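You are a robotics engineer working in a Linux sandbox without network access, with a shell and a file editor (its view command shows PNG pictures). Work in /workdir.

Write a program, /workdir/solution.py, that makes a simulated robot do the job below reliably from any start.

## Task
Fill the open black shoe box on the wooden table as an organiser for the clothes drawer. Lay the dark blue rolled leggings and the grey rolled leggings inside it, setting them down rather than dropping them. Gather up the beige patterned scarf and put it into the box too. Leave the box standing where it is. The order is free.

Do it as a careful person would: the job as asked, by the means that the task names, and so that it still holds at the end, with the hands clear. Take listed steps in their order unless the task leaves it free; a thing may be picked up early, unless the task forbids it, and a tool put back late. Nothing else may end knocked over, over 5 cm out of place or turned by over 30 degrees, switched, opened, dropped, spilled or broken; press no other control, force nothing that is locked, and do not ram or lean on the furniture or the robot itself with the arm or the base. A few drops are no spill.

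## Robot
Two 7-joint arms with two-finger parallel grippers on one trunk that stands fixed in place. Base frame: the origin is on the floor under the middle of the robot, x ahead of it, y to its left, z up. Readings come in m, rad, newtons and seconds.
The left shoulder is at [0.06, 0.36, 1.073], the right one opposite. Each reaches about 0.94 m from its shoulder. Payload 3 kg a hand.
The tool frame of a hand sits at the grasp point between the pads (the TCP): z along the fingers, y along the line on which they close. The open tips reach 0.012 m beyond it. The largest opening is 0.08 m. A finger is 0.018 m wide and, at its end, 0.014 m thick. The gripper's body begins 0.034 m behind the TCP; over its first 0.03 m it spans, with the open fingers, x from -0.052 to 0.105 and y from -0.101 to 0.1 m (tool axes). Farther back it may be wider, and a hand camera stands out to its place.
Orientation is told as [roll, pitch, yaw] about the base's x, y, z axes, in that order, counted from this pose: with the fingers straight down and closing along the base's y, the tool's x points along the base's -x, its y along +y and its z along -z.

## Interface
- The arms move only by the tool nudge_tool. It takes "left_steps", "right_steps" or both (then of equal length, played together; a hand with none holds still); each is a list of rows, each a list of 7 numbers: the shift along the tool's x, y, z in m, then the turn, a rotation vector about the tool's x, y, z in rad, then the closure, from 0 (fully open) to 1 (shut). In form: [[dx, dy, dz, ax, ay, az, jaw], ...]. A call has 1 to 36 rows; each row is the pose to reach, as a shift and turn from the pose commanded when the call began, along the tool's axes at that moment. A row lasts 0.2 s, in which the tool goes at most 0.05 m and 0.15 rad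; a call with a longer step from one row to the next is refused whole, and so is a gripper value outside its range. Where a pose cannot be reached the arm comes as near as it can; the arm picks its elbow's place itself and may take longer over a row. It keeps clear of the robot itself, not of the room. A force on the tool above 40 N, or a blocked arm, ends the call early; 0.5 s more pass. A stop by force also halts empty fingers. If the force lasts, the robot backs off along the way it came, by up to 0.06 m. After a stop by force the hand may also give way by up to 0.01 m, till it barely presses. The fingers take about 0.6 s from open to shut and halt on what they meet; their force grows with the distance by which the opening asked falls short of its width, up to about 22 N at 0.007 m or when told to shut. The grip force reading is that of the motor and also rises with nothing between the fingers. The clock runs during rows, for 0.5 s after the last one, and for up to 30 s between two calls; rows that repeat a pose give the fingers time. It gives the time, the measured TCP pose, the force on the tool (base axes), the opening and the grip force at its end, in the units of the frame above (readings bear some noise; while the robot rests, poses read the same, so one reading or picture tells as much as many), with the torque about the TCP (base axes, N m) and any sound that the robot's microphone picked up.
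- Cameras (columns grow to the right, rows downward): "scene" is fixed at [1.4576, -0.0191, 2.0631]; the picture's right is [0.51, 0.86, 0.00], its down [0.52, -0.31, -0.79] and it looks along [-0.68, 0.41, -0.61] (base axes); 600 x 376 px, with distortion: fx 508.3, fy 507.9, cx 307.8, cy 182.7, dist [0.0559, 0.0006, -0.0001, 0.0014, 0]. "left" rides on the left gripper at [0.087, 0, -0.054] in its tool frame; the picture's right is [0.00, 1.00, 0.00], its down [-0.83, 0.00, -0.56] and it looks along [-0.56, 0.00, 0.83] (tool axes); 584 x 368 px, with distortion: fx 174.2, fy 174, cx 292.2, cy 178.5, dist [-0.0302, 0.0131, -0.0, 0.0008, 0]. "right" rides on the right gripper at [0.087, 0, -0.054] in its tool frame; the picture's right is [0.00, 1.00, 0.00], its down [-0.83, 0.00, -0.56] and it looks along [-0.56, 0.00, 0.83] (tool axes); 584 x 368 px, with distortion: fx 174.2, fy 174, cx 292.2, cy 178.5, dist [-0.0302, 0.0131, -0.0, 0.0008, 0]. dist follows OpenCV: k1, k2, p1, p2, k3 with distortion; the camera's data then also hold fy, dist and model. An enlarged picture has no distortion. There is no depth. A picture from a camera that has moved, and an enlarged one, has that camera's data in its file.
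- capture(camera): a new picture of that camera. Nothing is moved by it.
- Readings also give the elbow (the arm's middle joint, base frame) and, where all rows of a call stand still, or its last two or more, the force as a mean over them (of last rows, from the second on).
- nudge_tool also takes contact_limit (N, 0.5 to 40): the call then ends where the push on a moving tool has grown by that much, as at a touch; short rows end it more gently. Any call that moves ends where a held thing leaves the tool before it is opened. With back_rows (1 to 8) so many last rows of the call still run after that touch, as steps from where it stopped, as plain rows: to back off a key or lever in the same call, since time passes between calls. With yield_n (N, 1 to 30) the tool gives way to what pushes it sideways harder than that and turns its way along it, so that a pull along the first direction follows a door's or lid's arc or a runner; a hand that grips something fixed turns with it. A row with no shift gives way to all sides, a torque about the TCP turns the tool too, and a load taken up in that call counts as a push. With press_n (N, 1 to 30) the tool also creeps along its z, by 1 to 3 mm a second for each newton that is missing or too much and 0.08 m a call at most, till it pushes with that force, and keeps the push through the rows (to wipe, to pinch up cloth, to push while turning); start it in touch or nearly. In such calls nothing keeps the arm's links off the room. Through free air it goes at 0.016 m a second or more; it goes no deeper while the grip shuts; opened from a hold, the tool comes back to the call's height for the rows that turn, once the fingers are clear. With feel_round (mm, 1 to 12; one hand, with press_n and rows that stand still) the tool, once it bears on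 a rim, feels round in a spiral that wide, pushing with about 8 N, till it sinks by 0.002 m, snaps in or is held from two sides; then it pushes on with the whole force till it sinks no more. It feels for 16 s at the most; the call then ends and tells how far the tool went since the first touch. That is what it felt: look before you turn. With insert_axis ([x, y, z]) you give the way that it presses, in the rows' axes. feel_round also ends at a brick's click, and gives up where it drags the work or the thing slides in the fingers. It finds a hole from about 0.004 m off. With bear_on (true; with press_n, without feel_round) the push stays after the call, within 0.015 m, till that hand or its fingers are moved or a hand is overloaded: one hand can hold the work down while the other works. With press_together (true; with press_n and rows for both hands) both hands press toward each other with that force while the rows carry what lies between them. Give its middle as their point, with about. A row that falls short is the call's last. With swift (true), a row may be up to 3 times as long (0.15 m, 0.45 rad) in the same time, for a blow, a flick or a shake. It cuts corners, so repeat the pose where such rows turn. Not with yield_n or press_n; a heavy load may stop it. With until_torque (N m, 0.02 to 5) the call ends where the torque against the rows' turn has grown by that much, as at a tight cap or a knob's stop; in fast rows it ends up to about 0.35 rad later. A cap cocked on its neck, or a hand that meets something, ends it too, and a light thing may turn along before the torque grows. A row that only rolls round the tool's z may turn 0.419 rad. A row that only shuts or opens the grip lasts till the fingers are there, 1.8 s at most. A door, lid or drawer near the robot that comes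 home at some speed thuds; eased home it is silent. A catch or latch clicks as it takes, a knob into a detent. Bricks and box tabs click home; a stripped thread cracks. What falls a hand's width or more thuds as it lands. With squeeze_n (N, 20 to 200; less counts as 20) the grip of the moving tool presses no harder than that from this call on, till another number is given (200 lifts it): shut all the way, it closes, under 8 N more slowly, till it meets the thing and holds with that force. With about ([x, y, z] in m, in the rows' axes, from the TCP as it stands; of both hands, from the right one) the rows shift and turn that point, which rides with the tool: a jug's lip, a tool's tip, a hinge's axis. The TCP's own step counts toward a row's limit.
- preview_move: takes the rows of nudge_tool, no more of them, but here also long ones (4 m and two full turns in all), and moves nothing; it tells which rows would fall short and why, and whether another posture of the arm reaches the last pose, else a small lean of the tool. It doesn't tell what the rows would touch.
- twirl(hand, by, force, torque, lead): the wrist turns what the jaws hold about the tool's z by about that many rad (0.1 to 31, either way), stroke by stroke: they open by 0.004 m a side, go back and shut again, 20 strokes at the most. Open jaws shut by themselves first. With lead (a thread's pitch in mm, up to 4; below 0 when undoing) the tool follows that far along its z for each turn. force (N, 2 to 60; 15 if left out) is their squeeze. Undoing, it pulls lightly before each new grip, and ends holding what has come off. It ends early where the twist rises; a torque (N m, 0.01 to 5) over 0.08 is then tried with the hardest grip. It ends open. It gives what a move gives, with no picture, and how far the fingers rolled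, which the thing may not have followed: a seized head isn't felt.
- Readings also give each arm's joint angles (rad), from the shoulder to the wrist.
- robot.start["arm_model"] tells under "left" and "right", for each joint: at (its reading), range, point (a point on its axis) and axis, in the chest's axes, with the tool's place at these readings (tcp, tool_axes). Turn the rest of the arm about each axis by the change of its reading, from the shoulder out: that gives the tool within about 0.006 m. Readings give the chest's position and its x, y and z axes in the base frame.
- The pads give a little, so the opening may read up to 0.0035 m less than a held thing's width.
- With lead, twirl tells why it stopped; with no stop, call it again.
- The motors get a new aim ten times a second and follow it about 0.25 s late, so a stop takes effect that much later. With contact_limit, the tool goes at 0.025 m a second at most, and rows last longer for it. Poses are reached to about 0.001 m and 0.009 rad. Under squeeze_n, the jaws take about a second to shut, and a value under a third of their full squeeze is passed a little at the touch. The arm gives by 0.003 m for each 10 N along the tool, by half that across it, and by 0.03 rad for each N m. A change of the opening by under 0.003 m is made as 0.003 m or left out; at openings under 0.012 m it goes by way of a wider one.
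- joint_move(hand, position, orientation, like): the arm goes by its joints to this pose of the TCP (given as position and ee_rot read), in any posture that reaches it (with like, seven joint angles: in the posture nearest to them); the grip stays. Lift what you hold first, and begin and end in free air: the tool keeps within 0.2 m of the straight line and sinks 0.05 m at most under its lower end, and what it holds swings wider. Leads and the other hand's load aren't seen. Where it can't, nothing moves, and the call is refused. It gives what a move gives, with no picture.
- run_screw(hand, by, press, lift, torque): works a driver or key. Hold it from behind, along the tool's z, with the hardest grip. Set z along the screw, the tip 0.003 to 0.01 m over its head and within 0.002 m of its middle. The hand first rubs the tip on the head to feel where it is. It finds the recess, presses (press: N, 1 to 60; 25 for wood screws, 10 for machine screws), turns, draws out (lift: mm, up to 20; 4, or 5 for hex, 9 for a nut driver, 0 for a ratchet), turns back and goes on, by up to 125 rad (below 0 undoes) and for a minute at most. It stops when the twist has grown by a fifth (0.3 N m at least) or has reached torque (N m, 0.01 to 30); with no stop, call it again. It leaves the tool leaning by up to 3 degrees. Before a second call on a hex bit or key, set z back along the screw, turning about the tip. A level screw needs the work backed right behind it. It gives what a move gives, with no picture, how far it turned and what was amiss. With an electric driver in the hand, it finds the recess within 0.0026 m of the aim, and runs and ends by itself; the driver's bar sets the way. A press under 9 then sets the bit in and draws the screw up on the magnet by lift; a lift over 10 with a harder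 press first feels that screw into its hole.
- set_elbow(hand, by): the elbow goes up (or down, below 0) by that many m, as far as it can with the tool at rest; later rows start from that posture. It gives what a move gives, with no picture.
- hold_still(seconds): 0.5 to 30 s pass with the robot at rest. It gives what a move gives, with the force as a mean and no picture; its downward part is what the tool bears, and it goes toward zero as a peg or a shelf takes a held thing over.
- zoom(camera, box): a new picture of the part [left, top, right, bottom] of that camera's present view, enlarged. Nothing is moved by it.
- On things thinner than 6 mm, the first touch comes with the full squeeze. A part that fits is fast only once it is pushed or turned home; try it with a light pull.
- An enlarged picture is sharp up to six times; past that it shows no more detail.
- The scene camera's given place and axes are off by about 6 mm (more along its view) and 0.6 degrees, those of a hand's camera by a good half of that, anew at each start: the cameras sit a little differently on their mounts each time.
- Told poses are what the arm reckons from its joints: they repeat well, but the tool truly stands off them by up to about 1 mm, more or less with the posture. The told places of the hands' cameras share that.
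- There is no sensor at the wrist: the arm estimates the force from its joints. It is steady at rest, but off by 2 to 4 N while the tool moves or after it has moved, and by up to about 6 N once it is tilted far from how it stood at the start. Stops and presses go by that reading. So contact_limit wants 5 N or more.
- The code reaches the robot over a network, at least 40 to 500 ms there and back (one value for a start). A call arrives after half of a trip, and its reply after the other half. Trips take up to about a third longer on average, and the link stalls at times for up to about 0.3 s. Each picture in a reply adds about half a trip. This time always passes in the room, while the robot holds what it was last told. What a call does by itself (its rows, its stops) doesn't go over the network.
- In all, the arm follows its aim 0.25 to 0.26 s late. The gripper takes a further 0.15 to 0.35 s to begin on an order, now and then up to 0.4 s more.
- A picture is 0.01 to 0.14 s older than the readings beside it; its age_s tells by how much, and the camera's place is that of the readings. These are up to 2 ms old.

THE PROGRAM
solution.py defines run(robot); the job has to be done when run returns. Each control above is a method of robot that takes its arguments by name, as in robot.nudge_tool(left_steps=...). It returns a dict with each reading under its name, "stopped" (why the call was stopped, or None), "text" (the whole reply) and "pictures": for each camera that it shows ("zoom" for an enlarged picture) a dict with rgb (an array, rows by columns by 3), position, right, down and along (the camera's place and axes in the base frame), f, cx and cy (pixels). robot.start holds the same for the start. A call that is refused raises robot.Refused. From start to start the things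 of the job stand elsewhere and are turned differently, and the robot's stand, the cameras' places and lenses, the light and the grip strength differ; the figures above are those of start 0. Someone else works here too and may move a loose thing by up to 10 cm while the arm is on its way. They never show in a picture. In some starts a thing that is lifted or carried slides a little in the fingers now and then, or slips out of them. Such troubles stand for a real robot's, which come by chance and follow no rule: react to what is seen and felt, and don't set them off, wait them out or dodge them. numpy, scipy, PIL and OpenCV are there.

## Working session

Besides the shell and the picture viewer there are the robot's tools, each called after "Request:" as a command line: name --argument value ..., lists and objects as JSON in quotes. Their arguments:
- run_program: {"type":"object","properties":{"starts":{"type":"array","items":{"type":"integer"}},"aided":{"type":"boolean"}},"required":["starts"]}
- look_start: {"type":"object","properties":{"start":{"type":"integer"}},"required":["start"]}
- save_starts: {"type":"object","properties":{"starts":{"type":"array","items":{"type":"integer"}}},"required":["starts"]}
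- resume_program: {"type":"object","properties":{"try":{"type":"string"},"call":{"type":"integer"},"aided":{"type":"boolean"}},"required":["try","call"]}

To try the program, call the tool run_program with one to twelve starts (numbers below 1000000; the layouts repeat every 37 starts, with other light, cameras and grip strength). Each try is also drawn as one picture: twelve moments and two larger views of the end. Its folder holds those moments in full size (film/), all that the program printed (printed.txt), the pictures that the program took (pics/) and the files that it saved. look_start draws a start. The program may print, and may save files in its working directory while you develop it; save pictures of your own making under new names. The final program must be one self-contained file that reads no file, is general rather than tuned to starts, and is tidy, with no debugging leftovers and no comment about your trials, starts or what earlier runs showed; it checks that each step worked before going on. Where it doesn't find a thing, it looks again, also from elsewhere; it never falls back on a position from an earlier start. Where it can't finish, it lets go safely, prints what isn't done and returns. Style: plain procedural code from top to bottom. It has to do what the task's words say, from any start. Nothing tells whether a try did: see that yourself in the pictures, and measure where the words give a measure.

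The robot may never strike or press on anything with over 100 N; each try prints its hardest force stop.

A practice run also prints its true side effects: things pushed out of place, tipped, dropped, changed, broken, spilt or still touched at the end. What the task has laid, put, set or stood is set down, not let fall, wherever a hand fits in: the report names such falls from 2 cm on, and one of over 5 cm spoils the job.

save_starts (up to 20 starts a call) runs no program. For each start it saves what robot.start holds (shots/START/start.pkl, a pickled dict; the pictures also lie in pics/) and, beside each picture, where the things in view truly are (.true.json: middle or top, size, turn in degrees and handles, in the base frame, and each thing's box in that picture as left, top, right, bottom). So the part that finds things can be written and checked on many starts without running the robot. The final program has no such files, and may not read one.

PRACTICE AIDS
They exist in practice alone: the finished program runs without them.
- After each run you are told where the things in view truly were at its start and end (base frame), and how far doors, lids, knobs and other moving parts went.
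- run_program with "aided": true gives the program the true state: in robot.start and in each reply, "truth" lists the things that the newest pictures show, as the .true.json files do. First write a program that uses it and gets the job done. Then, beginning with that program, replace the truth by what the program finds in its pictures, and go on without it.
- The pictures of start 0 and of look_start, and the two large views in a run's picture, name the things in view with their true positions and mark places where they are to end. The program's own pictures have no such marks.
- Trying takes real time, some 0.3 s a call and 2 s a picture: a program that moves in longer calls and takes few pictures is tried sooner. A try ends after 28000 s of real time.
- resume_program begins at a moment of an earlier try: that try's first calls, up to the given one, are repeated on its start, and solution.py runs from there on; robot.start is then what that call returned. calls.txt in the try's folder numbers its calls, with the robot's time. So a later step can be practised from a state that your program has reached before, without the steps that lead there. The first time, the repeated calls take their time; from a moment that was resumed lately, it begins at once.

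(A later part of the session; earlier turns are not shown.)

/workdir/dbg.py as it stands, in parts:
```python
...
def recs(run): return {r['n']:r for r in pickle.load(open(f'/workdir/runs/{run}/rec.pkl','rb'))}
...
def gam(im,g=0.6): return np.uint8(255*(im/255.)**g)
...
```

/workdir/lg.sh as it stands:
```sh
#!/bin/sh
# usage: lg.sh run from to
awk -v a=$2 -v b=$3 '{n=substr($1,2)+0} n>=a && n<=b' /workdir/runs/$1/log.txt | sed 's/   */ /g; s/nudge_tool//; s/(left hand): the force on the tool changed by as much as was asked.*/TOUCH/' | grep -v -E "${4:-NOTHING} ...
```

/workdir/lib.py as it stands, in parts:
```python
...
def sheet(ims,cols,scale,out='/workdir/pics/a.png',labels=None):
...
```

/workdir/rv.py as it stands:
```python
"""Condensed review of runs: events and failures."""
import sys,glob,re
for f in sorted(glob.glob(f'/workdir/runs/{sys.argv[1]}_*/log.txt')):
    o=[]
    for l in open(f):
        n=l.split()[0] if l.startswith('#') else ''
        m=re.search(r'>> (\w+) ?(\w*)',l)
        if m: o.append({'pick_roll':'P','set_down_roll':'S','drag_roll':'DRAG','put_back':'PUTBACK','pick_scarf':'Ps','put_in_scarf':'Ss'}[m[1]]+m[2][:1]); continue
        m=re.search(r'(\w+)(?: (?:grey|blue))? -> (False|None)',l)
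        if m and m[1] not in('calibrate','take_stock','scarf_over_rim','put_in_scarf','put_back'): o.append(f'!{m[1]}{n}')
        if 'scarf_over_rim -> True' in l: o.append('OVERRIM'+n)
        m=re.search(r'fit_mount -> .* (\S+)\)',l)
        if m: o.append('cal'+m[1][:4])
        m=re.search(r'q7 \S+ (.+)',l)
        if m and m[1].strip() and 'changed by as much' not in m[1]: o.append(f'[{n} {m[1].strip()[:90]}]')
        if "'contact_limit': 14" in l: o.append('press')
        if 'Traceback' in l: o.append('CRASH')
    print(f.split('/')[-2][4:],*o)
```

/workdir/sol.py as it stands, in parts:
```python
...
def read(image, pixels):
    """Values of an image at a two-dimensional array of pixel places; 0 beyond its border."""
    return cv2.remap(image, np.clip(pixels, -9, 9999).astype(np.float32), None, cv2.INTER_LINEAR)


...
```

Request:
run_program --starts '[131,132,135,137,140,142,143,144,145,147,148,153]' --aided true

```text
start 131: the program ran to its end; ended at 156 s after 93 calls; force stops 0; side effects: leggings on the floor; leggings was dropped, not set down; picture: runs/009_start131/film.png
truly, at the start (base frame, m): rolled leggings middle [0.426, 0.966, 0.82], turned 10.0 degrees; shoe box middle [0.372, 0.713, 0.858], turned 148.0 degrees; rolled leggings middle [0.128, 0.872, 0.82], turned -33.0 degrees; patterned scarf middle [0.664, 0.553, 0.807], its own corners (two of the hem, then the upper outer ends) [[0.684, 0.734, 0.801], [0.482, 0.545, 0.819], [0.652, 0.357, 0.806], [0.84, 0.537, 0.803]], the middle of its top edge [0.731, 0.446, 0.811], 34% lying open
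truly, at the end (base frame, m): rolled leggings middle [0.344, 0.722, 0.824], turned 59.0 degrees; shoe box middle [0.382, 0.705, 0.858], turned 150.0 degrees; rolled leggings middle [-0.04, 0.669, 0.027], turned 28.0 degrees; patterned scarf middle [0.388, 0.703, 0.848], its own corners (two of the hem, then the upper outer ends) [[0.362, 0.799, 0.829], [0.292, 0.701, 0.819], [0.436, 0.59, 0.805], [0.485, 0.687, 0.809]], the middle of its top edge [0.452, 0.61, 0.854], 17% lying open
Not done: the grey leggings could not be laid into the box.

start 132: the program ran to its end; ended at 159 s after 105 calls; force stops 0; side effects: none; picture: runs/009_start132/film.png
truly, at the start (base frame, m): rolled leggings middle [0.248, 1.029, 0.82], turned 78.0 degrees; shoe box middle [0.37, 0.745, 0.858], turned -128.0 degrees; rolled leggings middle [0.027, 1.043, 0.82], turned -168.0 degrees; patterned scarf middle [0.593, 0.553, 0.807], its own corners (two of the hem, then the upper outer ends) [[0.613, 0.734, 0.801], [0.412, 0.545, 0.819], [0.581, 0.357, 0.806], [0.77, 0.537, 0.803]], the middle of its top edge [0.66, 0.446, 0.811], 34% lying open
truly, at the end (base frame, m): rolled leggings middle [0.392, 0.778, 0.824], turned 141.0 degrees; shoe box middle [0.372, 0.742, 0.858], turned -128.0 degrees; rolled leggings middle [0.265, 0.87, 0.873], turned 105.0 degrees; patterned scarf middle [0.379, 0.748, 0.846], its own corners (two of the hem, then the upper outer ends) [[0.285, 0.705, 0.806], [0.378, 0.658, 0.805], [0.499, 0.819, 0.805], [0.371, 0.847, 0.824]], the middle of its top edge [0.469, 0.804, 0.851], 15% lying open
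truly, parts that move: iron heat dial turns from 0 (shut) to 270 (open) degrees: 0 at the start, 0 to 0 on the way, 0 at the end
Not done: the grey leggings could not be laid into the box.

start 135: the program ran to its end; ended at 210 s after 107 calls; force stops 0; side effects: leggings was dropped, not set down; picture: runs/009_start135/film.png
truly, at the start (base frame, m): rolled leggings middle [0.234, 0.98, 0.82], turned 133.0 degrees; shoe box middle [0.446, 0.781, 0.858], turned 40.0 degrees; rolled leggings middle [0.008, 0.994, 0.82], turned -29.0 degrees; patterned scarf middle [0.664, 0.553, 0.807], its own corners (two of the hem, then the upper outer ends) [[0.684, 0.734, 0.801], [0.482, 0.545, 0.819], [0.652, 0.357, 0.806], [0.84, 0.537, 0.803]], the middle of its top edge [0.731, 0.446, 0.811], 34% lying open
truly, at the end (base frame, m): rolled leggings middle [0.42, 0.735, 0.844], turned 137.0 degrees; shoe box middle [0.446, 0.782, 0.858], turned 40.0 degrees; rolled leggings middle [0.443, 0.78, 0.824], turned -23.0 degrees; patterned scarf middle [0.448, 0.788, 0.86], its own corners (two of the hem, then the upper outer ends) [[0.35, 0.731, 0.831], [0.431, 0.676, 0.849], [0.583, 0.803, 0.805], [0.466, 0.878, 0.805]], the middle of its top edge [0.56, 0.83, 0.844], 14% lying open
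Not done: the grey leggings could not be laid into the box.

start 137: the program ran to its end; ended at 161 s after 94 calls; force stops 0; side effects: leggings was dropped, not set down; picture: runs/009_start137/film.png
truly, at the start (base frame, m): rolled leggings middle [0.135, 0.923, 0.82], turned -136.0 degrees; shoe box middle [0.402, 1.013, 0.858], turned 160.0 degrees; rolled leggings middle [0.073, 1.054, 0.82], turned 140.0 degrees; patterned scarf middle [0.594, 0.623, 0.807], its own corners (two of the hem, then the upper outer ends) [[0.613, 0.805, 0.801], [0.412, 0.615, 0.819], [0.581, 0.428, 0.806], [0.77, 0.607, 0.803]], the middle of its top edge [0.66, 0.516, 0.811], 34% lying open
truly, at the end (base frame, m): rolled leggings middle [0.47, 1.009, 0.823], turned 88.0 degrees; shoe box middle [0.403, 1.015, 0.858], turned 160.0 degrees; rolled leggings middle [0.363, 1.028, 0.824], turned 71.0 degrees; patterned scarf middle [0.404, 1.018, 0.857], its own corners (two of the hem, then the upper outer ends) [[0.337, 1.081, 0.805], [0.317, 0.983, 0.835], [0.5, 0.934, 0.828], [0.503, 1.04, 0.832]], the middle of its top edge [0.495, 0.953, 0.855], 15% lying open
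Not done: the dark blue leggings could not be laid into the box.

start 140: the program ran to its end; ended at 134 s after 78 calls; force stops 0; side effects: leggings was dropped, not set down; picture: runs/009_start140/film.png
truly, at the start (base frame, m): rolled leggings middle [0.372, 0.989, 0.82], turned 67.0 degrees; shoe box middle [0.419, 0.754, 0.858], turned 56.0 degrees; rolled leggings middle [0.034, 1.083, 0.82], turned -84.0 degrees; patterned scarf middle [0.664, 0.552, 0.807], its own corners (two of the hem, then the upper outer ends) [[0.684, 0.734, 0.801], [0.482, 0.545, 0.819], [0.652, 0.357, 0.806], [0.84, 0.537, 0.803]], the middle of its top edge [0.731, 0.446, 0.811], 34% lying open
truly, at the end (base frame, m): rolled leggings middle [0.418, 0.852, 0.859], turned 42.0 degrees; shoe box middle [0.419, 0.755, 0.858], turned 56.0 degrees; rolled leggings middle [0.442, 0.79, 0.824], turned -33.0 degrees; patterned scarf middle [0.429, 0.76, 0.848], its own corners (two of the hem, then the upper outer ends) [[0.325, 0.729, 0.805], [0.431, 0.672, 0.805], [0.55, 0.828, 0.805], [0.456, 0.857, 0.826]], the middle of its top edge [0.514, 0.833, 0.869], 16% lying open
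truly, parts that move: iron heat dial turns from 0 (shut) to 270 (open) degrees: 0 at the start, 0 to 0 on the way, 0 at the end
Not done: the dark blue leggings could not be laid into the box.

start 142: the program ran to its end; ended at 213 s after 107 calls; force stops 0; side effects: none; picture: runs/009_start142/film.png
truly, at the start (base frame, m): rolled leggings middle [0.222, 0.894, 0.82], turned -128.0 degrees; shoe box middle [0.532, 0.825, 0.858], turned 128.0 degrees; rolled leggings middle [0.021, 1.006, 0.82], turned 106.0 degrees; patterned scarf middle [0.664, 0.553, 0.807], its own corners (two of the hem, then the upper outer ends) [[0.684, 0.734, 0.801], [0.482, 0.545, 0.819], [0.652, 0.357, 0.806], [0.84, 0.537, 0.803]], the middle of its top edge [0.731, 0.446, 0.811], 34% lying open
truly, at the end (base frame, m): rolled leggings middle [0.56, 0.794, 0.823], turned 37.0 degrees; shoe box middle [0.533, 0.826, 0.858], turned 128.0 degrees; rolled leggings middle [0.507, 0.858, 0.824], turned 37.0 degrees; patterned scarf middle [0.541, 0.828, 0.858], its own corners (two of the hem, then the upper outer ends) [[0.495, 0.94, 0.805], [0.445, 0.849, 0.834], [0.588, 0.691, 0.805], [0.62, 0.805, 0.829]], the middle of its top edge [0.599, 0.73, 0.854], 15% lying open

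start 143: the program ran to its end; ended at 165 s after 95 calls; force stops 0; side effects: none; picture: runs/009_start143/film.png
truly, at the start (base frame, m): rolled leggings middle [0.25, 0.967, 0.82], turned 146.0 degrees; shoe box middle [0.318, 0.743, 0.858], turned -135.0 degrees; rolled leggings middle [0.02, 0.942, 0.82], turned -48.0 degrees; patterned scarf middle [0.523, 0.553, 0.807], its own corners (two of the hem, then the upper outer ends) [[0.543, 0.734, 0.801], [0.341, 0.545, 0.819], [0.51, 0.357, 0.806], [0.699, 0.537, 0.803]], the middle of its top edge [0.589, 0.446, 0.811], 34% lying open
truly, at the end (base frame, m): rolled leggings middle [0.352, 0.767, 0.824], turned 135.0 degrees; shoe box middle [0.318, 0.743, 0.858], turned -135.0 degrees; rolled leggings middle [0.289, 0.713, 0.824], turned -45.0 degrees; patterned scarf middle [0.314, 0.758, 0.856], its own corners (two of the hem, then the upper outer ends) [[0.268, 0.682, 0.832], [0.297, 0.653, 0.827], [0.441, 0.834, 0.805], [0.383, 0.829, 0.805]], the middle of its top edge [0.362, 0.868, 0.868], 16% lying open

start 144: the program ran to its end; ended at 221 s after 107 calls; force stops 0; side effects: none; picture: runs/009_start144/film.png
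truly, at the start (base frame, m): rolled leggings middle [0.272, 1.004, 0.82], turned 62.0 degrees; shoe box middle [0.365, 0.815, 0.858], turned 40.0 degrees; rolled leggings middle [0.016, 1.112, 0.82], turned -96.0 degrees; patterned scarf middle [0.523, 0.623, 0.807], its own corners (two of the hem, then the upper outer ends) [[0.543, 0.805, 0.801], [0.341, 0.615, 0.819], [0.51, 0.428, 0.806], [0.699, 0.607, 0.803]], the middle of its top edge [0.589, 0.516, 0.811], 34% lying open
truly, at the end (base frame, m): rolled leggings middle [0.399, 0.842, 0.824], turned 130.0 degrees; shoe box middle [0.366, 0.815, 0.858], turned 40.0 degrees; rolled leggings middle [0.335, 0.79, 0.824], turned -50.0 degrees; patterned scarf middle [0.328, 0.771, 0.851], its own corners (two of the hem, then the upper outer ends) [[0.354, 0.847, 0.813], [0.311, 0.889, 0.816], [0.218, 0.782, 0.81], [0.329, 0.782, 0.843]], the middle of its top edge [0.333, 0.747, 0.809], 14% lying open
truly, parts that move: iron heat dial turns from 0 (shut) to 270 (open) degrees: 0 at the start, 0 to 0 on the way, 0 at the end

start 145: the program ran to its end; ended at 382 s after 160 calls; force stops 0; side effects: none; picture: runs/009_start145/film.png
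truly, at the start (base frame, m): rolled leggings middle [-0.019, 0.879, 0.82], turned -139.0 degrees; shoe box middle [0.201, 0.757, 0.858], turned -114.0 degrees; rolled leggings middle [-0.029, 1.118, 0.82], turned -31.0 degrees; patterned scarf middle [0.452, 0.553, 0.807], its own corners (two of the hem, then the upper outer ends) [[0.472, 0.734, 0.801], [0.27, 0.545, 0.819], [0.44, 0.357, 0.806], [0.628, 0.537, 0.803]], the middle of its top edge [0.519, 0.446, 0.811], 34% lying open
truly, at the end (base frame, m): rolled leggings middle [0.186, 0.72, 0.824], turned 156.0 degrees; shoe box middle [0.201, 0.757, 0.858], turned -114.0 degrees; rolled leggings middle [0.22, 0.797, 0.824], turned -24.0 degrees; patterned scarf middle [0.21, 0.742, 0.866], its own corners (two of the hem, then the upper outer ends) [[0.248, 0.566, 0.802], [0.16, 0.86, 0.811], [0.261, 0.786, 0.844], [0.376, 0.712, 0.848]], the middle of its top edge [0.147, 0.684, 0.86], 21% lying open
truly, parts that move: iron heat dial turns from 0 (shut) to 270 (open) degrees: 0 at the start, 0 to 0 on the way, 0 at the end
Not done: the scarf could not be laid into the box.

start 147: the program ran to its end; ended at 163 s after 81 calls; force stops 0; side effects: none; picture: runs/009_start147/film.png
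truly, at the start (base frame, m): rolled leggings middle [0.01, 0.998, 0.82], turned 41.0 degrees; shoe box middle [0.397, 0.868, 0.858], turned -154.0 degrees; rolled leggings middle [0.085, 0.862, 0.82], turned -157.0 degrees; patterned scarf middle [0.523, 0.552, 0.807], its own corners (two of the hem, then the upper outer ends) [[0.543, 0.734, 0.801], [0.341, 0.545, 0.819], [0.51, 0.357, 0.806], [0.699, 0.537, 0.803]], the middle of its top edge [0.589, 0.446, 0.811], 34% lying open
truly, at the end (base frame, m): rolled leggings middle [0.437, 0.883, 0.824], turned 116.0 degrees; shoe box middle [0.398, 0.869, 0.858], turned -154.0 degrees; rolled leggings middle [0.361, 0.851, 0.824], turned 117.0 degrees; patterned scarf middle [0.416, 0.832, 0.853], its own corners (two of the hem, then the upper outer ends) [[0.31, 0.812, 0.805], [0.359, 0.747, 0.845], [0.568, 0.866, 0.898], [0.508, 0.854, 0.805]], the middle of its top edge [0.501, 0.895, 0.853], 16% lying open

start 148: the program ran to its end; ended at 177 s after 86 calls; force stops 0; side effects: none; picture: runs/009_start148/film.png
truly, at the start (base frame, m): rolled leggings middle [0.201, 0.699, 0.82], turned -93.0 degrees; shoe box middle [0.329, 0.865, 0.858], turned 135.0 degrees; rolled leggings middle [-0.022, 1.108, 0.82], turned 148.0 degrees; patterned scarf middle [0.487, 0.517, 0.807], its own corners (two of the hem, then the upper outer ends) [[0.507, 0.699, 0.801], [0.306, 0.509, 0.819], [0.475, 0.322, 0.806], [0.664, 0.501, 0.803]], the middle of its top edge [0.554, 0.41, 0.811], 34% lying open
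truly, at the end (base frame, m): rolled leggings middle [0.36, 0.834, 0.824], turned 44.0 degrees; shoe box middle [0.329, 0.865, 0.858], turned 135.0 degrees; rolled leggings middle [0.299, 0.895, 0.824], turned -135.0 degrees; patterned scarf middle [0.325, 0.855, 0.854], its own corners (two of the hem, then the upper outer ends) [[0.249, 0.94, 0.806], [0.238, 0.877, 0.833], [0.392, 0.725, 0.805], [0.429, 0.835, 0.819]], the middle of its top edge [0.372, 0.75, 0.854], 14% lying open
truly, parts that move: iron heat dial turns from 0 (shut) to 270 (open) degrees: 0 at the start, 0 to 0 on the way, 0 at the end

start 153: the program ran to its end; ended at 193 s after 92 calls; force stops 0; side effects: none; picture: runs/009_start153/film.png
truly, at the start (base frame, m): rolled leggings middle [0.334, 0.973, 0.82], turned 130.0 degrees; shoe box middle [0.428, 0.746, 0.858], turned -136.0 degrees; rolled leggings middle [0.098, 1.052, 0.82], turned 177.0 degrees; patterned scarf middle [0.664, 0.623, 0.807], its own corners (two of the hem, then the upper outer ends) [[0.684, 0.805, 0.801], [0.482, 0.615, 0.819], [0.652, 0.428, 0.806], [0.84, 0.607, 0.803]], the middle of its top edge [0.731, 0.516, 0.811], 34% lying open
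truly, at the end (base frame, m): rolled leggings middle [0.454, 0.779, 0.824], turned 133.0 degrees; shoe box middle [0.428, 0.746, 0.858], turned -136.0 degrees; rolled leggings middle [0.395, 0.714, 0.824], turned 133.0 degrees; patterned scarf middle [0.433, 0.749, 0.858], its own corners (two of the hem, then the upper outer ends) [[0.324, 0.72, 0.815], [0.409, 0.654, 0.83], [0.562, 0.799, 0.809], [0.466, 0.839, 0.815]], the middle of its top edge [0.528, 0.808, 0.854], 15% lying open
```

```bash
cd /workdir; python rv.py 009 | cut -c1-400; for s in 131 132 135 137 140 142; do echo $s; grep -A12 "FAKE SLIP" runs/009_start$s/log.txt | grep -E "TRUE|FAKE" | head -4; grep -B3 "FAKE SLIP" runs/009_start$s/log.txt | grep TRUE | tail -1; done; cat > fin2.py <<'E'
from dbg import *
import re
ims=[];lab=[]
for f in sorted(glob.glob(f'runs/{sys.argv[1]}_*/log.txt')):
    run=f.split('/')[1]; m=re.search(r'#(\d+) \S+ FAKE',open(f).read())
    if not m: continue
    R=recs(run); z=[r for r in R.values() if r['kind']=='zoom' and r['n']>int(m[1])]
    ims.append(gam(z[0]['raw']['rgb'],0.7)); lab.append(f"{run[9:]} {z[0]['n']}")
sheet(ims,4,0.6,labels=lab)
E
python fin2.py 009
```

```text
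start131 cal0.38 Pg S [#27 heard=thud] !set_down_roll#30 Pb S Ps Ss
start132 cal0.06 Pg S [#28 stopped in row 2 (left hand): the held thing left the tool; the commanded pose is now the ] !set_down_roll#30 Pb S Ps Ss
start135 cal0.05 Pg S !set_down_roll#31 Pb !roll_stays#44 !pick_roll#45 Pb S !lower_roll#67 !lower_roll#73 Ps Ss
start137 cal0.08 Pg S Pb !roll_stays#45 !pick_roll#46 Pb S [#65 heard=thud] !set_down_roll#68 Ps Ss
start140 cal0.23 Pg S Pb S !set_down_roll#53 Ps Ss
start142 cal0.06 Pg S Pb S !set_down_roll#56 Pb S Ps Ss
start143 cal0.15 Pg S Pb S Ps Ss Ps Ss
start144 cal0.26 Pg S Pb !roll_stays#44 !pick_roll#45 Pb S Ps Ss OVERRIM#91 Ps Ss
start145 cal0.62 Pg S Pb S Ps Ss Ps Ss OVERRIM#95 Ps Ss OVERRIM#111 Ps Ss OVERRIM#127 Ps Ss OVERRIM#143 Ps Ss OVERRIM#160
start147 cal0.12 Pg S Pb S Ps Ss
start148 cal0.13 Pg S Pb S Ps Ss
start153 cal0.33 Pg S Pb S Ps !pick_scarf#73 Ps Ss
131
#26 t40.1 FAKE SLIP
#27 t41.5       TRUE box [0.382, 0.705, 0.858] 150.0 0 [0.8, 0.916]
#27 t41.5       TRUE grey [-0.039, 0.668, 0.028] 28.0 174 [0.004, 0.051]
#28 t43.1       TRUE grey [-0.04, 0.669, 0.027] 28.0 171 [0.003, 0.052]
#26 t40.1       TRUE grey [0.175, 0.841, 0.964] -52.0 0 [0.943, 0.984]
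132
#26 t39.1 FAKE SLIP
#27 t40.5       TRUE grey [0.281, 0.86, 0.882] 148.0 57 [0.797, 0.967]
#28 t42.4       TRUE grey [0.276, 0.873, 0.878] 109.0 49 [0.796, 0.96]
#29 t44.2       TRUE box [0.371, 0.742, 0.858] -128.0 0 [0.8, 0.916]
#26 t39.1       TRUE grey [0.319, 0.834, 0.963] 152.0 1 [0.942, 0.983]
135
#27 t48.5 FAKE SLIP
#28 t50.0       TRUE grey [0.443, 0.779, 0.824] -23.0 0 [0.804, 0.844]
#27 t48.5       TRUE grey [0.442, 0.782, 0.956] -21.0 3 [0.932, 0.98]
137
#64 t107.8 FAKE SLIP
#65 t109.2       TRUE blue [0.46, 1.013, 0.831] 87.0 127 [0.796, 0.865]
#66 t111.0       TRUE blue [0.469, 1.009, 0.823] 88.0 168 [0.798, 0.849]
#67 t112.7       TRUE blue [0.47, 1.009, 0.823] 88.0 171 [0.799, 0.847]
#64 t107.8       TRUE blue [0.389, 1.014, 0.96] 104.0 4 [0.936, 0.985]
140
#49 t81.4 FAKE SLIP
#50 t82.8       TRUE blue [0.423, 0.84, 0.863] 58.0 86 [0.798, 0.928]
#49 t81.4       TRUE blue [0.382, 0.844, 0.963] 12.0 1 [0.943, 0.984]
142
#52 t98.8 FAKE SLIP
#53 t100.4       TRUE blue [0.282, 0.726, 0.821] 54.0 169 [0.796, 0.846]
#54 t102.5       TRUE blue [0.276, 0.73, 0.819] 54.0 171 [0.795, 0.843]
#52 t98.8       TRUE blue [0.363, 0.847, 0.964] -135.0 1 [0.943, 0.985]
```

View /workdir/pics/a.png

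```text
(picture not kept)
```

```bash
cd /workdir; cat > slides2.py <<'E'
import sys,glob,re,numpy as np
for f in sorted(glob.glob(f'/workdir/runs/{sys.argv[1]}_*/log.txt')):
    out=[];cur=None;name=None;seq=[]
    for l in open(f):
        m=re.search(r'>> pick_(roll|scarf) ?(\w*)',l)
        if m or 'FAKE' in l:
            if seq: out.append((name,seq))
            name=(m[2] or 'scarf') if m else None; seq=[]
        m=re.search(r'^#(\d+) t(\S+).*\[(\S+), (\S+), (\S+)\] \[\S+, (\S+), \S+\] w (\S+) g (\S+)',l)
        if m: cur=[float(x) for x in m.groups()]
        m=re.search(r'TRUE (\w+) \[(\S+), (\S+), (\S+)\] (\S+) (\S+)',l)
        if m and m[1]==name and name!='scarf' and cur and cur[7]>10 and cur[6]>0.01 and cur[4]>0.9:
            seq.append((round((cur[4]-float(m[4]))*1000),round(np.hypot(cur[2]-float(m[2]),cur[3]-float(m[3]))*1000),int(float(m[6])),round(cur[6]*1000,1),round(cur[7])))
    if seq: out.append((name,seq))
    for name,seq in out:
        a=np.array(seq)
        if np.ptp(a[:,0])>=3 or np.ptp(a[:,1])>=3 or np.ptp(a[:,3])>0.45: print(f.split('/')[-2],name,seq)
E
python slides2.py '00[6-9]' | cut -c1-220; grep -l "left the tool" runs/*/log.txt; ./lg.sh 009_start153 66 74 "box_stands|fit_box"
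```

```text
006_start10 blue [(1, 5, 0, 45.0, 28), (1, 5, 1, 45.0, 28), (1, 5, 0, 45.0, 28), (1, 4, 1, 45.0, 28), (1, 4, 1, 45.0, 28), (0, 5, 1, 44.7, 28), (0, 4, 3, 44.7, 27), (0, 5, 3, 44.7, 27), (0, 5, 4, 44.4, 26), (-1, 4, 5, 44
006_start10 blue [(1, 4, 1, 45.3, 25), (0, 4, 2, 45.3, 25), (1, 5, 0, 45.3, 26), (1, 5, 0, 45.3, 24), (1, 5, 2, 45.3, 25), (0, 5, 3, 45.0, 25), (0, 4, 3, 45.0, 25), (0, 5, 3, 45.0, 24), (0, 4, 3, 45.0, 24), (0, 5, 4, 45.
006_start10 blue [(1, 4, 0, 45.3, 25), (1, 5, 0, 45.3, 25), (1, 4, 1, 45.0, 25), (1, 4, 1, 45.0, 25), (0, 5, 1, 45.0, 25), (0, 5, 3, 45.0, 25), (1, 4, 3, 45.0, 25), (0, 4, 4, 44.7, 24), (0, 4, 4, 44.7, 24)]
006_start19 grey [(1, 29, 1, 48.3, 21), (-3, 29, 8, 48.3, 20), (-5, 30, 13, 48.3, 20), (-14, 26, 30, 48.3, 20), (-16, 25, 34, 48.1, 20), (-18, 23, 38, 48.1, 20), (-17, 23, 38, 48.1, 20), (-18, 23, 38, 48.1, 21), (-17, 23
006_start23 blue [(1, 2, 0, 45.3, 21), (1, 2, 3, 45.3, 21), (0, 2, 2, 45.3, 21), (1, 2, 1, 45.3, 21), (0, 2, 0, 45.3, 21), (1, 2, 0, 45.3, 20), (1, 2, 0, 45.3, 20), (0, 2, 1, 44.8, 25), (0, 3, 0, 44.7, 25), (1, 2, 0, 44.
006_start28 grey [(1, 1, 2, 45.6, 35), (2, 1, 2, 45.4, 34), (1, 1, 1, 45.4, 33), (1, 1, 19, 45.4, 34), (2, 1, 4, 45.2, 34), (3, 0, 4, 45.2, 33), (2, 1, 20, 45.2, 33), (2, 1, 4, 45.2, 33), (3, 1, 8, 44.8, 32)]
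007_start88 blue [(4, 0, 6, 45.4, 19), (10, 0, 8, 45.1, 19), (10, 0, 8, 45.1, 19)]
008_start114 blue [(2, 2, 4, 46.2, 20), (5, 2, 7, 45.4, 23), (5, 2, 7, 45.4, 23)]
008_start130 grey [(2, 2, 2, 45.6, 32), (2, 1, 6, 45.2, 31), (3, 1, 6, 45.2, 31), (4, 0, 10, 44.5, 35), (4, 1, 10, 44.5, 35)]
008_start130 blue [(1, 1, 1, 43.7, 36), (2, 0, 4, 43.3, 35), (5, 1, 7, 43.3, 34), (5, 1, 7, 42.9, 34)]
009_start137 blue [(-2, 1, 0, 46.7, 18), (-1, 1, 4, 46.2, 18)]
009_start142 blue [(0, 1, 171, 44.1, 31), (3, 1, 176, 44.3, 27), (2, 1, 175, 44.5, 27)]
009_start153 grey [(-2, 1, 3, 45.8, 35), (2, 1, 16, 45.1, 32), (2, 1, 16, 45.1, 32)]
runs/009_start132/log.txt
#66 t129.9  [0.5846, 0.5351, 1.1692] [-0.002, 0.355, -1.134] w 0.0794 g 0.1 F [0.4, 0.8, 0.1] q7 -1.681 
#67 t129.9 scarf_in_box -> <(0, 2)> 
#67 t129.9 sight_scarf -> (<(6721, 2)> 2.199) 
#67 t129.9 >> pick_scarf
#67 t129.9 plan_pinch -> ([0.669 0.625 0.812] -0.943 0.000) 
#68 t132.7  [0.6691, 0.6245, 1.0495] [-0.002, 0.347, -0.944] w 0.0794 g 0.1 F [1.4, -0.7, -0.3] q7 -1.597 
#69 t132.7 scarf_in_box -> <(0, 2)> 
#69 t132.7 sight_scarf -> (<(6633, 2)> 2.071) 
#69 t132.7 plan_pinch -> ([0.668 0.628 0.812] -0.943 0.000) 
#70 t135.4  [0.5782, 0.6321, 0.9654] [0.003, 0.0, -0.948] w 0.0794 g 0.0 F [0.5, 0.0, -0.9] q7 -1.855 
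#71 t136.8  [0.5786, 0.6317, 0.9364] [0.002, 0.0, -0.939] w 0.0794 g 0.0 F [-0.3, -0.3, -0.1] q7 -1.869 
#72 t140.9  {'contact_limit': 7} [0.5789, 0.6322, 0.8665] [0.002, 0.003, -0.937] w 0.0794 g 0.1 F [0.4, -1.4, 0.1] q7 -1.936 stopped in row 4 TOUCH
#73 t142.8  [0.5789, 0.6327, 0.9655] [-0.007, 0.0, -0.946] w 0.0794 g 0.1 F [1.3, 0.4, -1.5] q7 -1.838 
#73 t142.8 pick_scarf -> False 
#74 t147.0  [0.4515, 0.7684, 1.2493] [0.002, 0.349, 0.808] w 0.0794 g 0.1 F [-1.0, -0.4, 1.2] q7 -0.393 
```

```bash
cd /workdir; ./lg.sh 009_start145 78 112 "box_stands|fit_box|survey|q7" | cut -c1-130; python dbg.py 4 0.6 145:79,81,95,97,111,127,143,160
```

```text
#79 t161.3 scarf_in_box -> <(0, 2)> 
#79 t161.3 scarf_in_box -> <(0, 2)> 
#79 t161.3 sight_scarf -> (<(2022, 2)> 0.711) 
#79 t161.3 >> pick_scarf
#79 t161.3 plan_pinch -> ([0.390 0.652 0.812] 0.711 0.000) 
#81 t165.3 scarf_in_box -> <(0, 2)> 
#81 t165.3 sight_scarf -> (<(2855, 2)> 1.101) 
#81 t165.3 plan_pinch -> ([0.369 0.635 0.812] 0.711 0.262) 
#84 t174.4 TRUE scarf [0.331, 0.652, 0.817] 0.853
#86 t180.6 TRUE scarf [0.344, 0.632, 0.818] 0.85
#87 t184.3 TRUE scarf [0.356, 0.629, 0.914] 1.168
#87 t184.3 pick_scarf -> True 
#87 t184.3 >> put_in_scarf
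#88 t187.0 TRUE scarf [0.281, 0.704, 0.922] 1.172
#89 t190.5 TRUE scarf [0.29, 0.705, 0.852] 0.969
#90 t194.5 TRUE scarf [0.292, 0.707, 0.843] 0.919
#92 t198.5 put_in_scarf -> None 
#95 t201.3 scarf_in_box -> <(2644, 2)> 
#95 t201.3 scarf_over_rim -> True 
#95 t201.3 scarf_in_box -> <(2727, 2)> 
#95 t201.3 sight_scarf -> (<(4634, 2)> 1.098) 
#95 t201.3 >> pick_scarf
#95 t201.3 plan_pinch -> ([0.267 0.745 0.858] 2.669 0.262) 
#97 t206.3 scarf_in_box -> <(2369, 2)> 
#97 t206.3 sight_scarf -> (<(5515, 2)> 1.394) 
#97 t206.3 plan_pinch -> ([0.252 0.738 0.858] 2.930 0.262) 
#102 t220.8 TRUE scarf [0.289, 0.707, 0.842] 0.918
#103 t224.2 TRUE scarf [0.281, 0.714, 0.97] 1.2
#103 t224.2 pick_scarf -> True 
#103 t224.2 >> put_in_scarf
#104 t229.5 TRUE scarf [0.267, 0.732, 0.975] 1.212
#105 t233.1 TRUE scarf [0.276, 0.73, 0.876] 1.009
#106 t237.1 TRUE scarf [0.277, 0.732, 0.853] 0.933
#108 t240.7 TRUE scarf [0.274, 0.733, 0.852] 0.931
#108 t240.7 put_in_scarf -> None 
#111 t243.6 scarf_in_box -> <(2293, 2)> 
#111 t243.6 scarf_over_rim -> True 
#111 t243.6 scarf_in_box -> <(2385, 2)> 
#111 t243.6 sight_scarf -> (<(3966, 2)> 1.386) 
#111 t243.6 >> pick_scarf
#111 t243.6 plan_pinch -> ([0.259 0.728 0.858] 2.695 0.262) 
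```

View /workdir/pics/a.png

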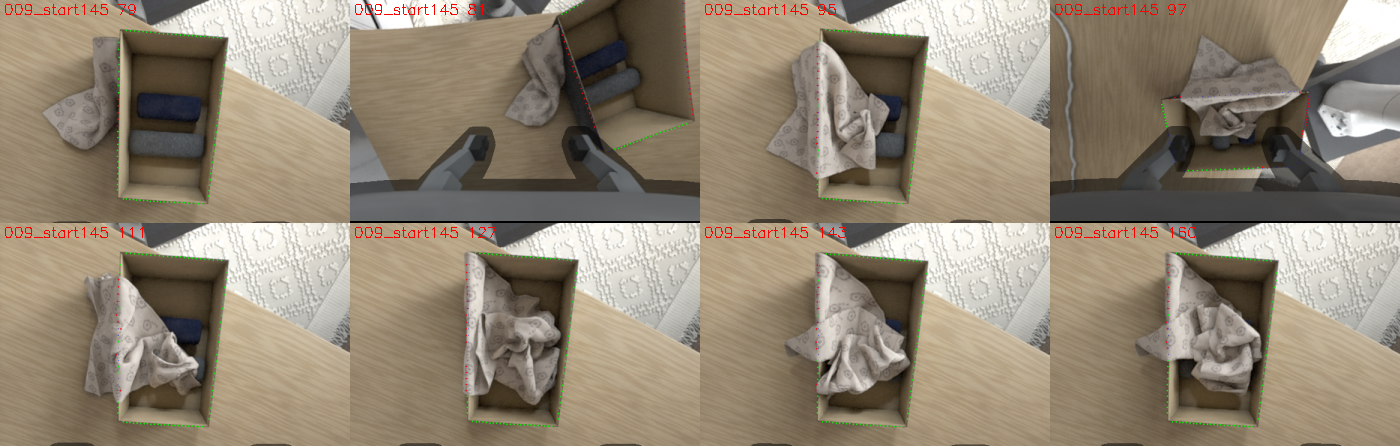

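```bash
cd /workdir; ls; wc -l src/*.py; cat build.sh
```

```text
base.py
build.sh
dbg.py
ed.py
fin.py
fin2.py
lg.sh
lib.py
mktest.py
mont.py
mounts.pkl
mounts6.pkl
pics
runs
rv.py
shots
slides.py
slides2.py
sol.py
solution.py
src
start0
summ.py
t1.py
t10.py
t11.py
t12.py
t13.py
t14.py
t15.py
t16.py
t17.py
t18.py
t19.py
t2.py
t20.py
t3.py
t4.py
t5.py
t6.py
t7.py
t8.py
t9.py
   43 src/a_head.py
  127 src/b_geom.py
  113 src/c_pics.py
  108 src/d_box.py
  136 src/e_things.py
  104 src/f_plan.py
  253 src/g_move.py
  215 src/h_rolls.py
   95 src/i_scarf.py
   45 src/z_debug.py
 1239 total
cat src/[a-y]_*.py > sol.py
cat sol.py src/z_debug.py > solution.py
```

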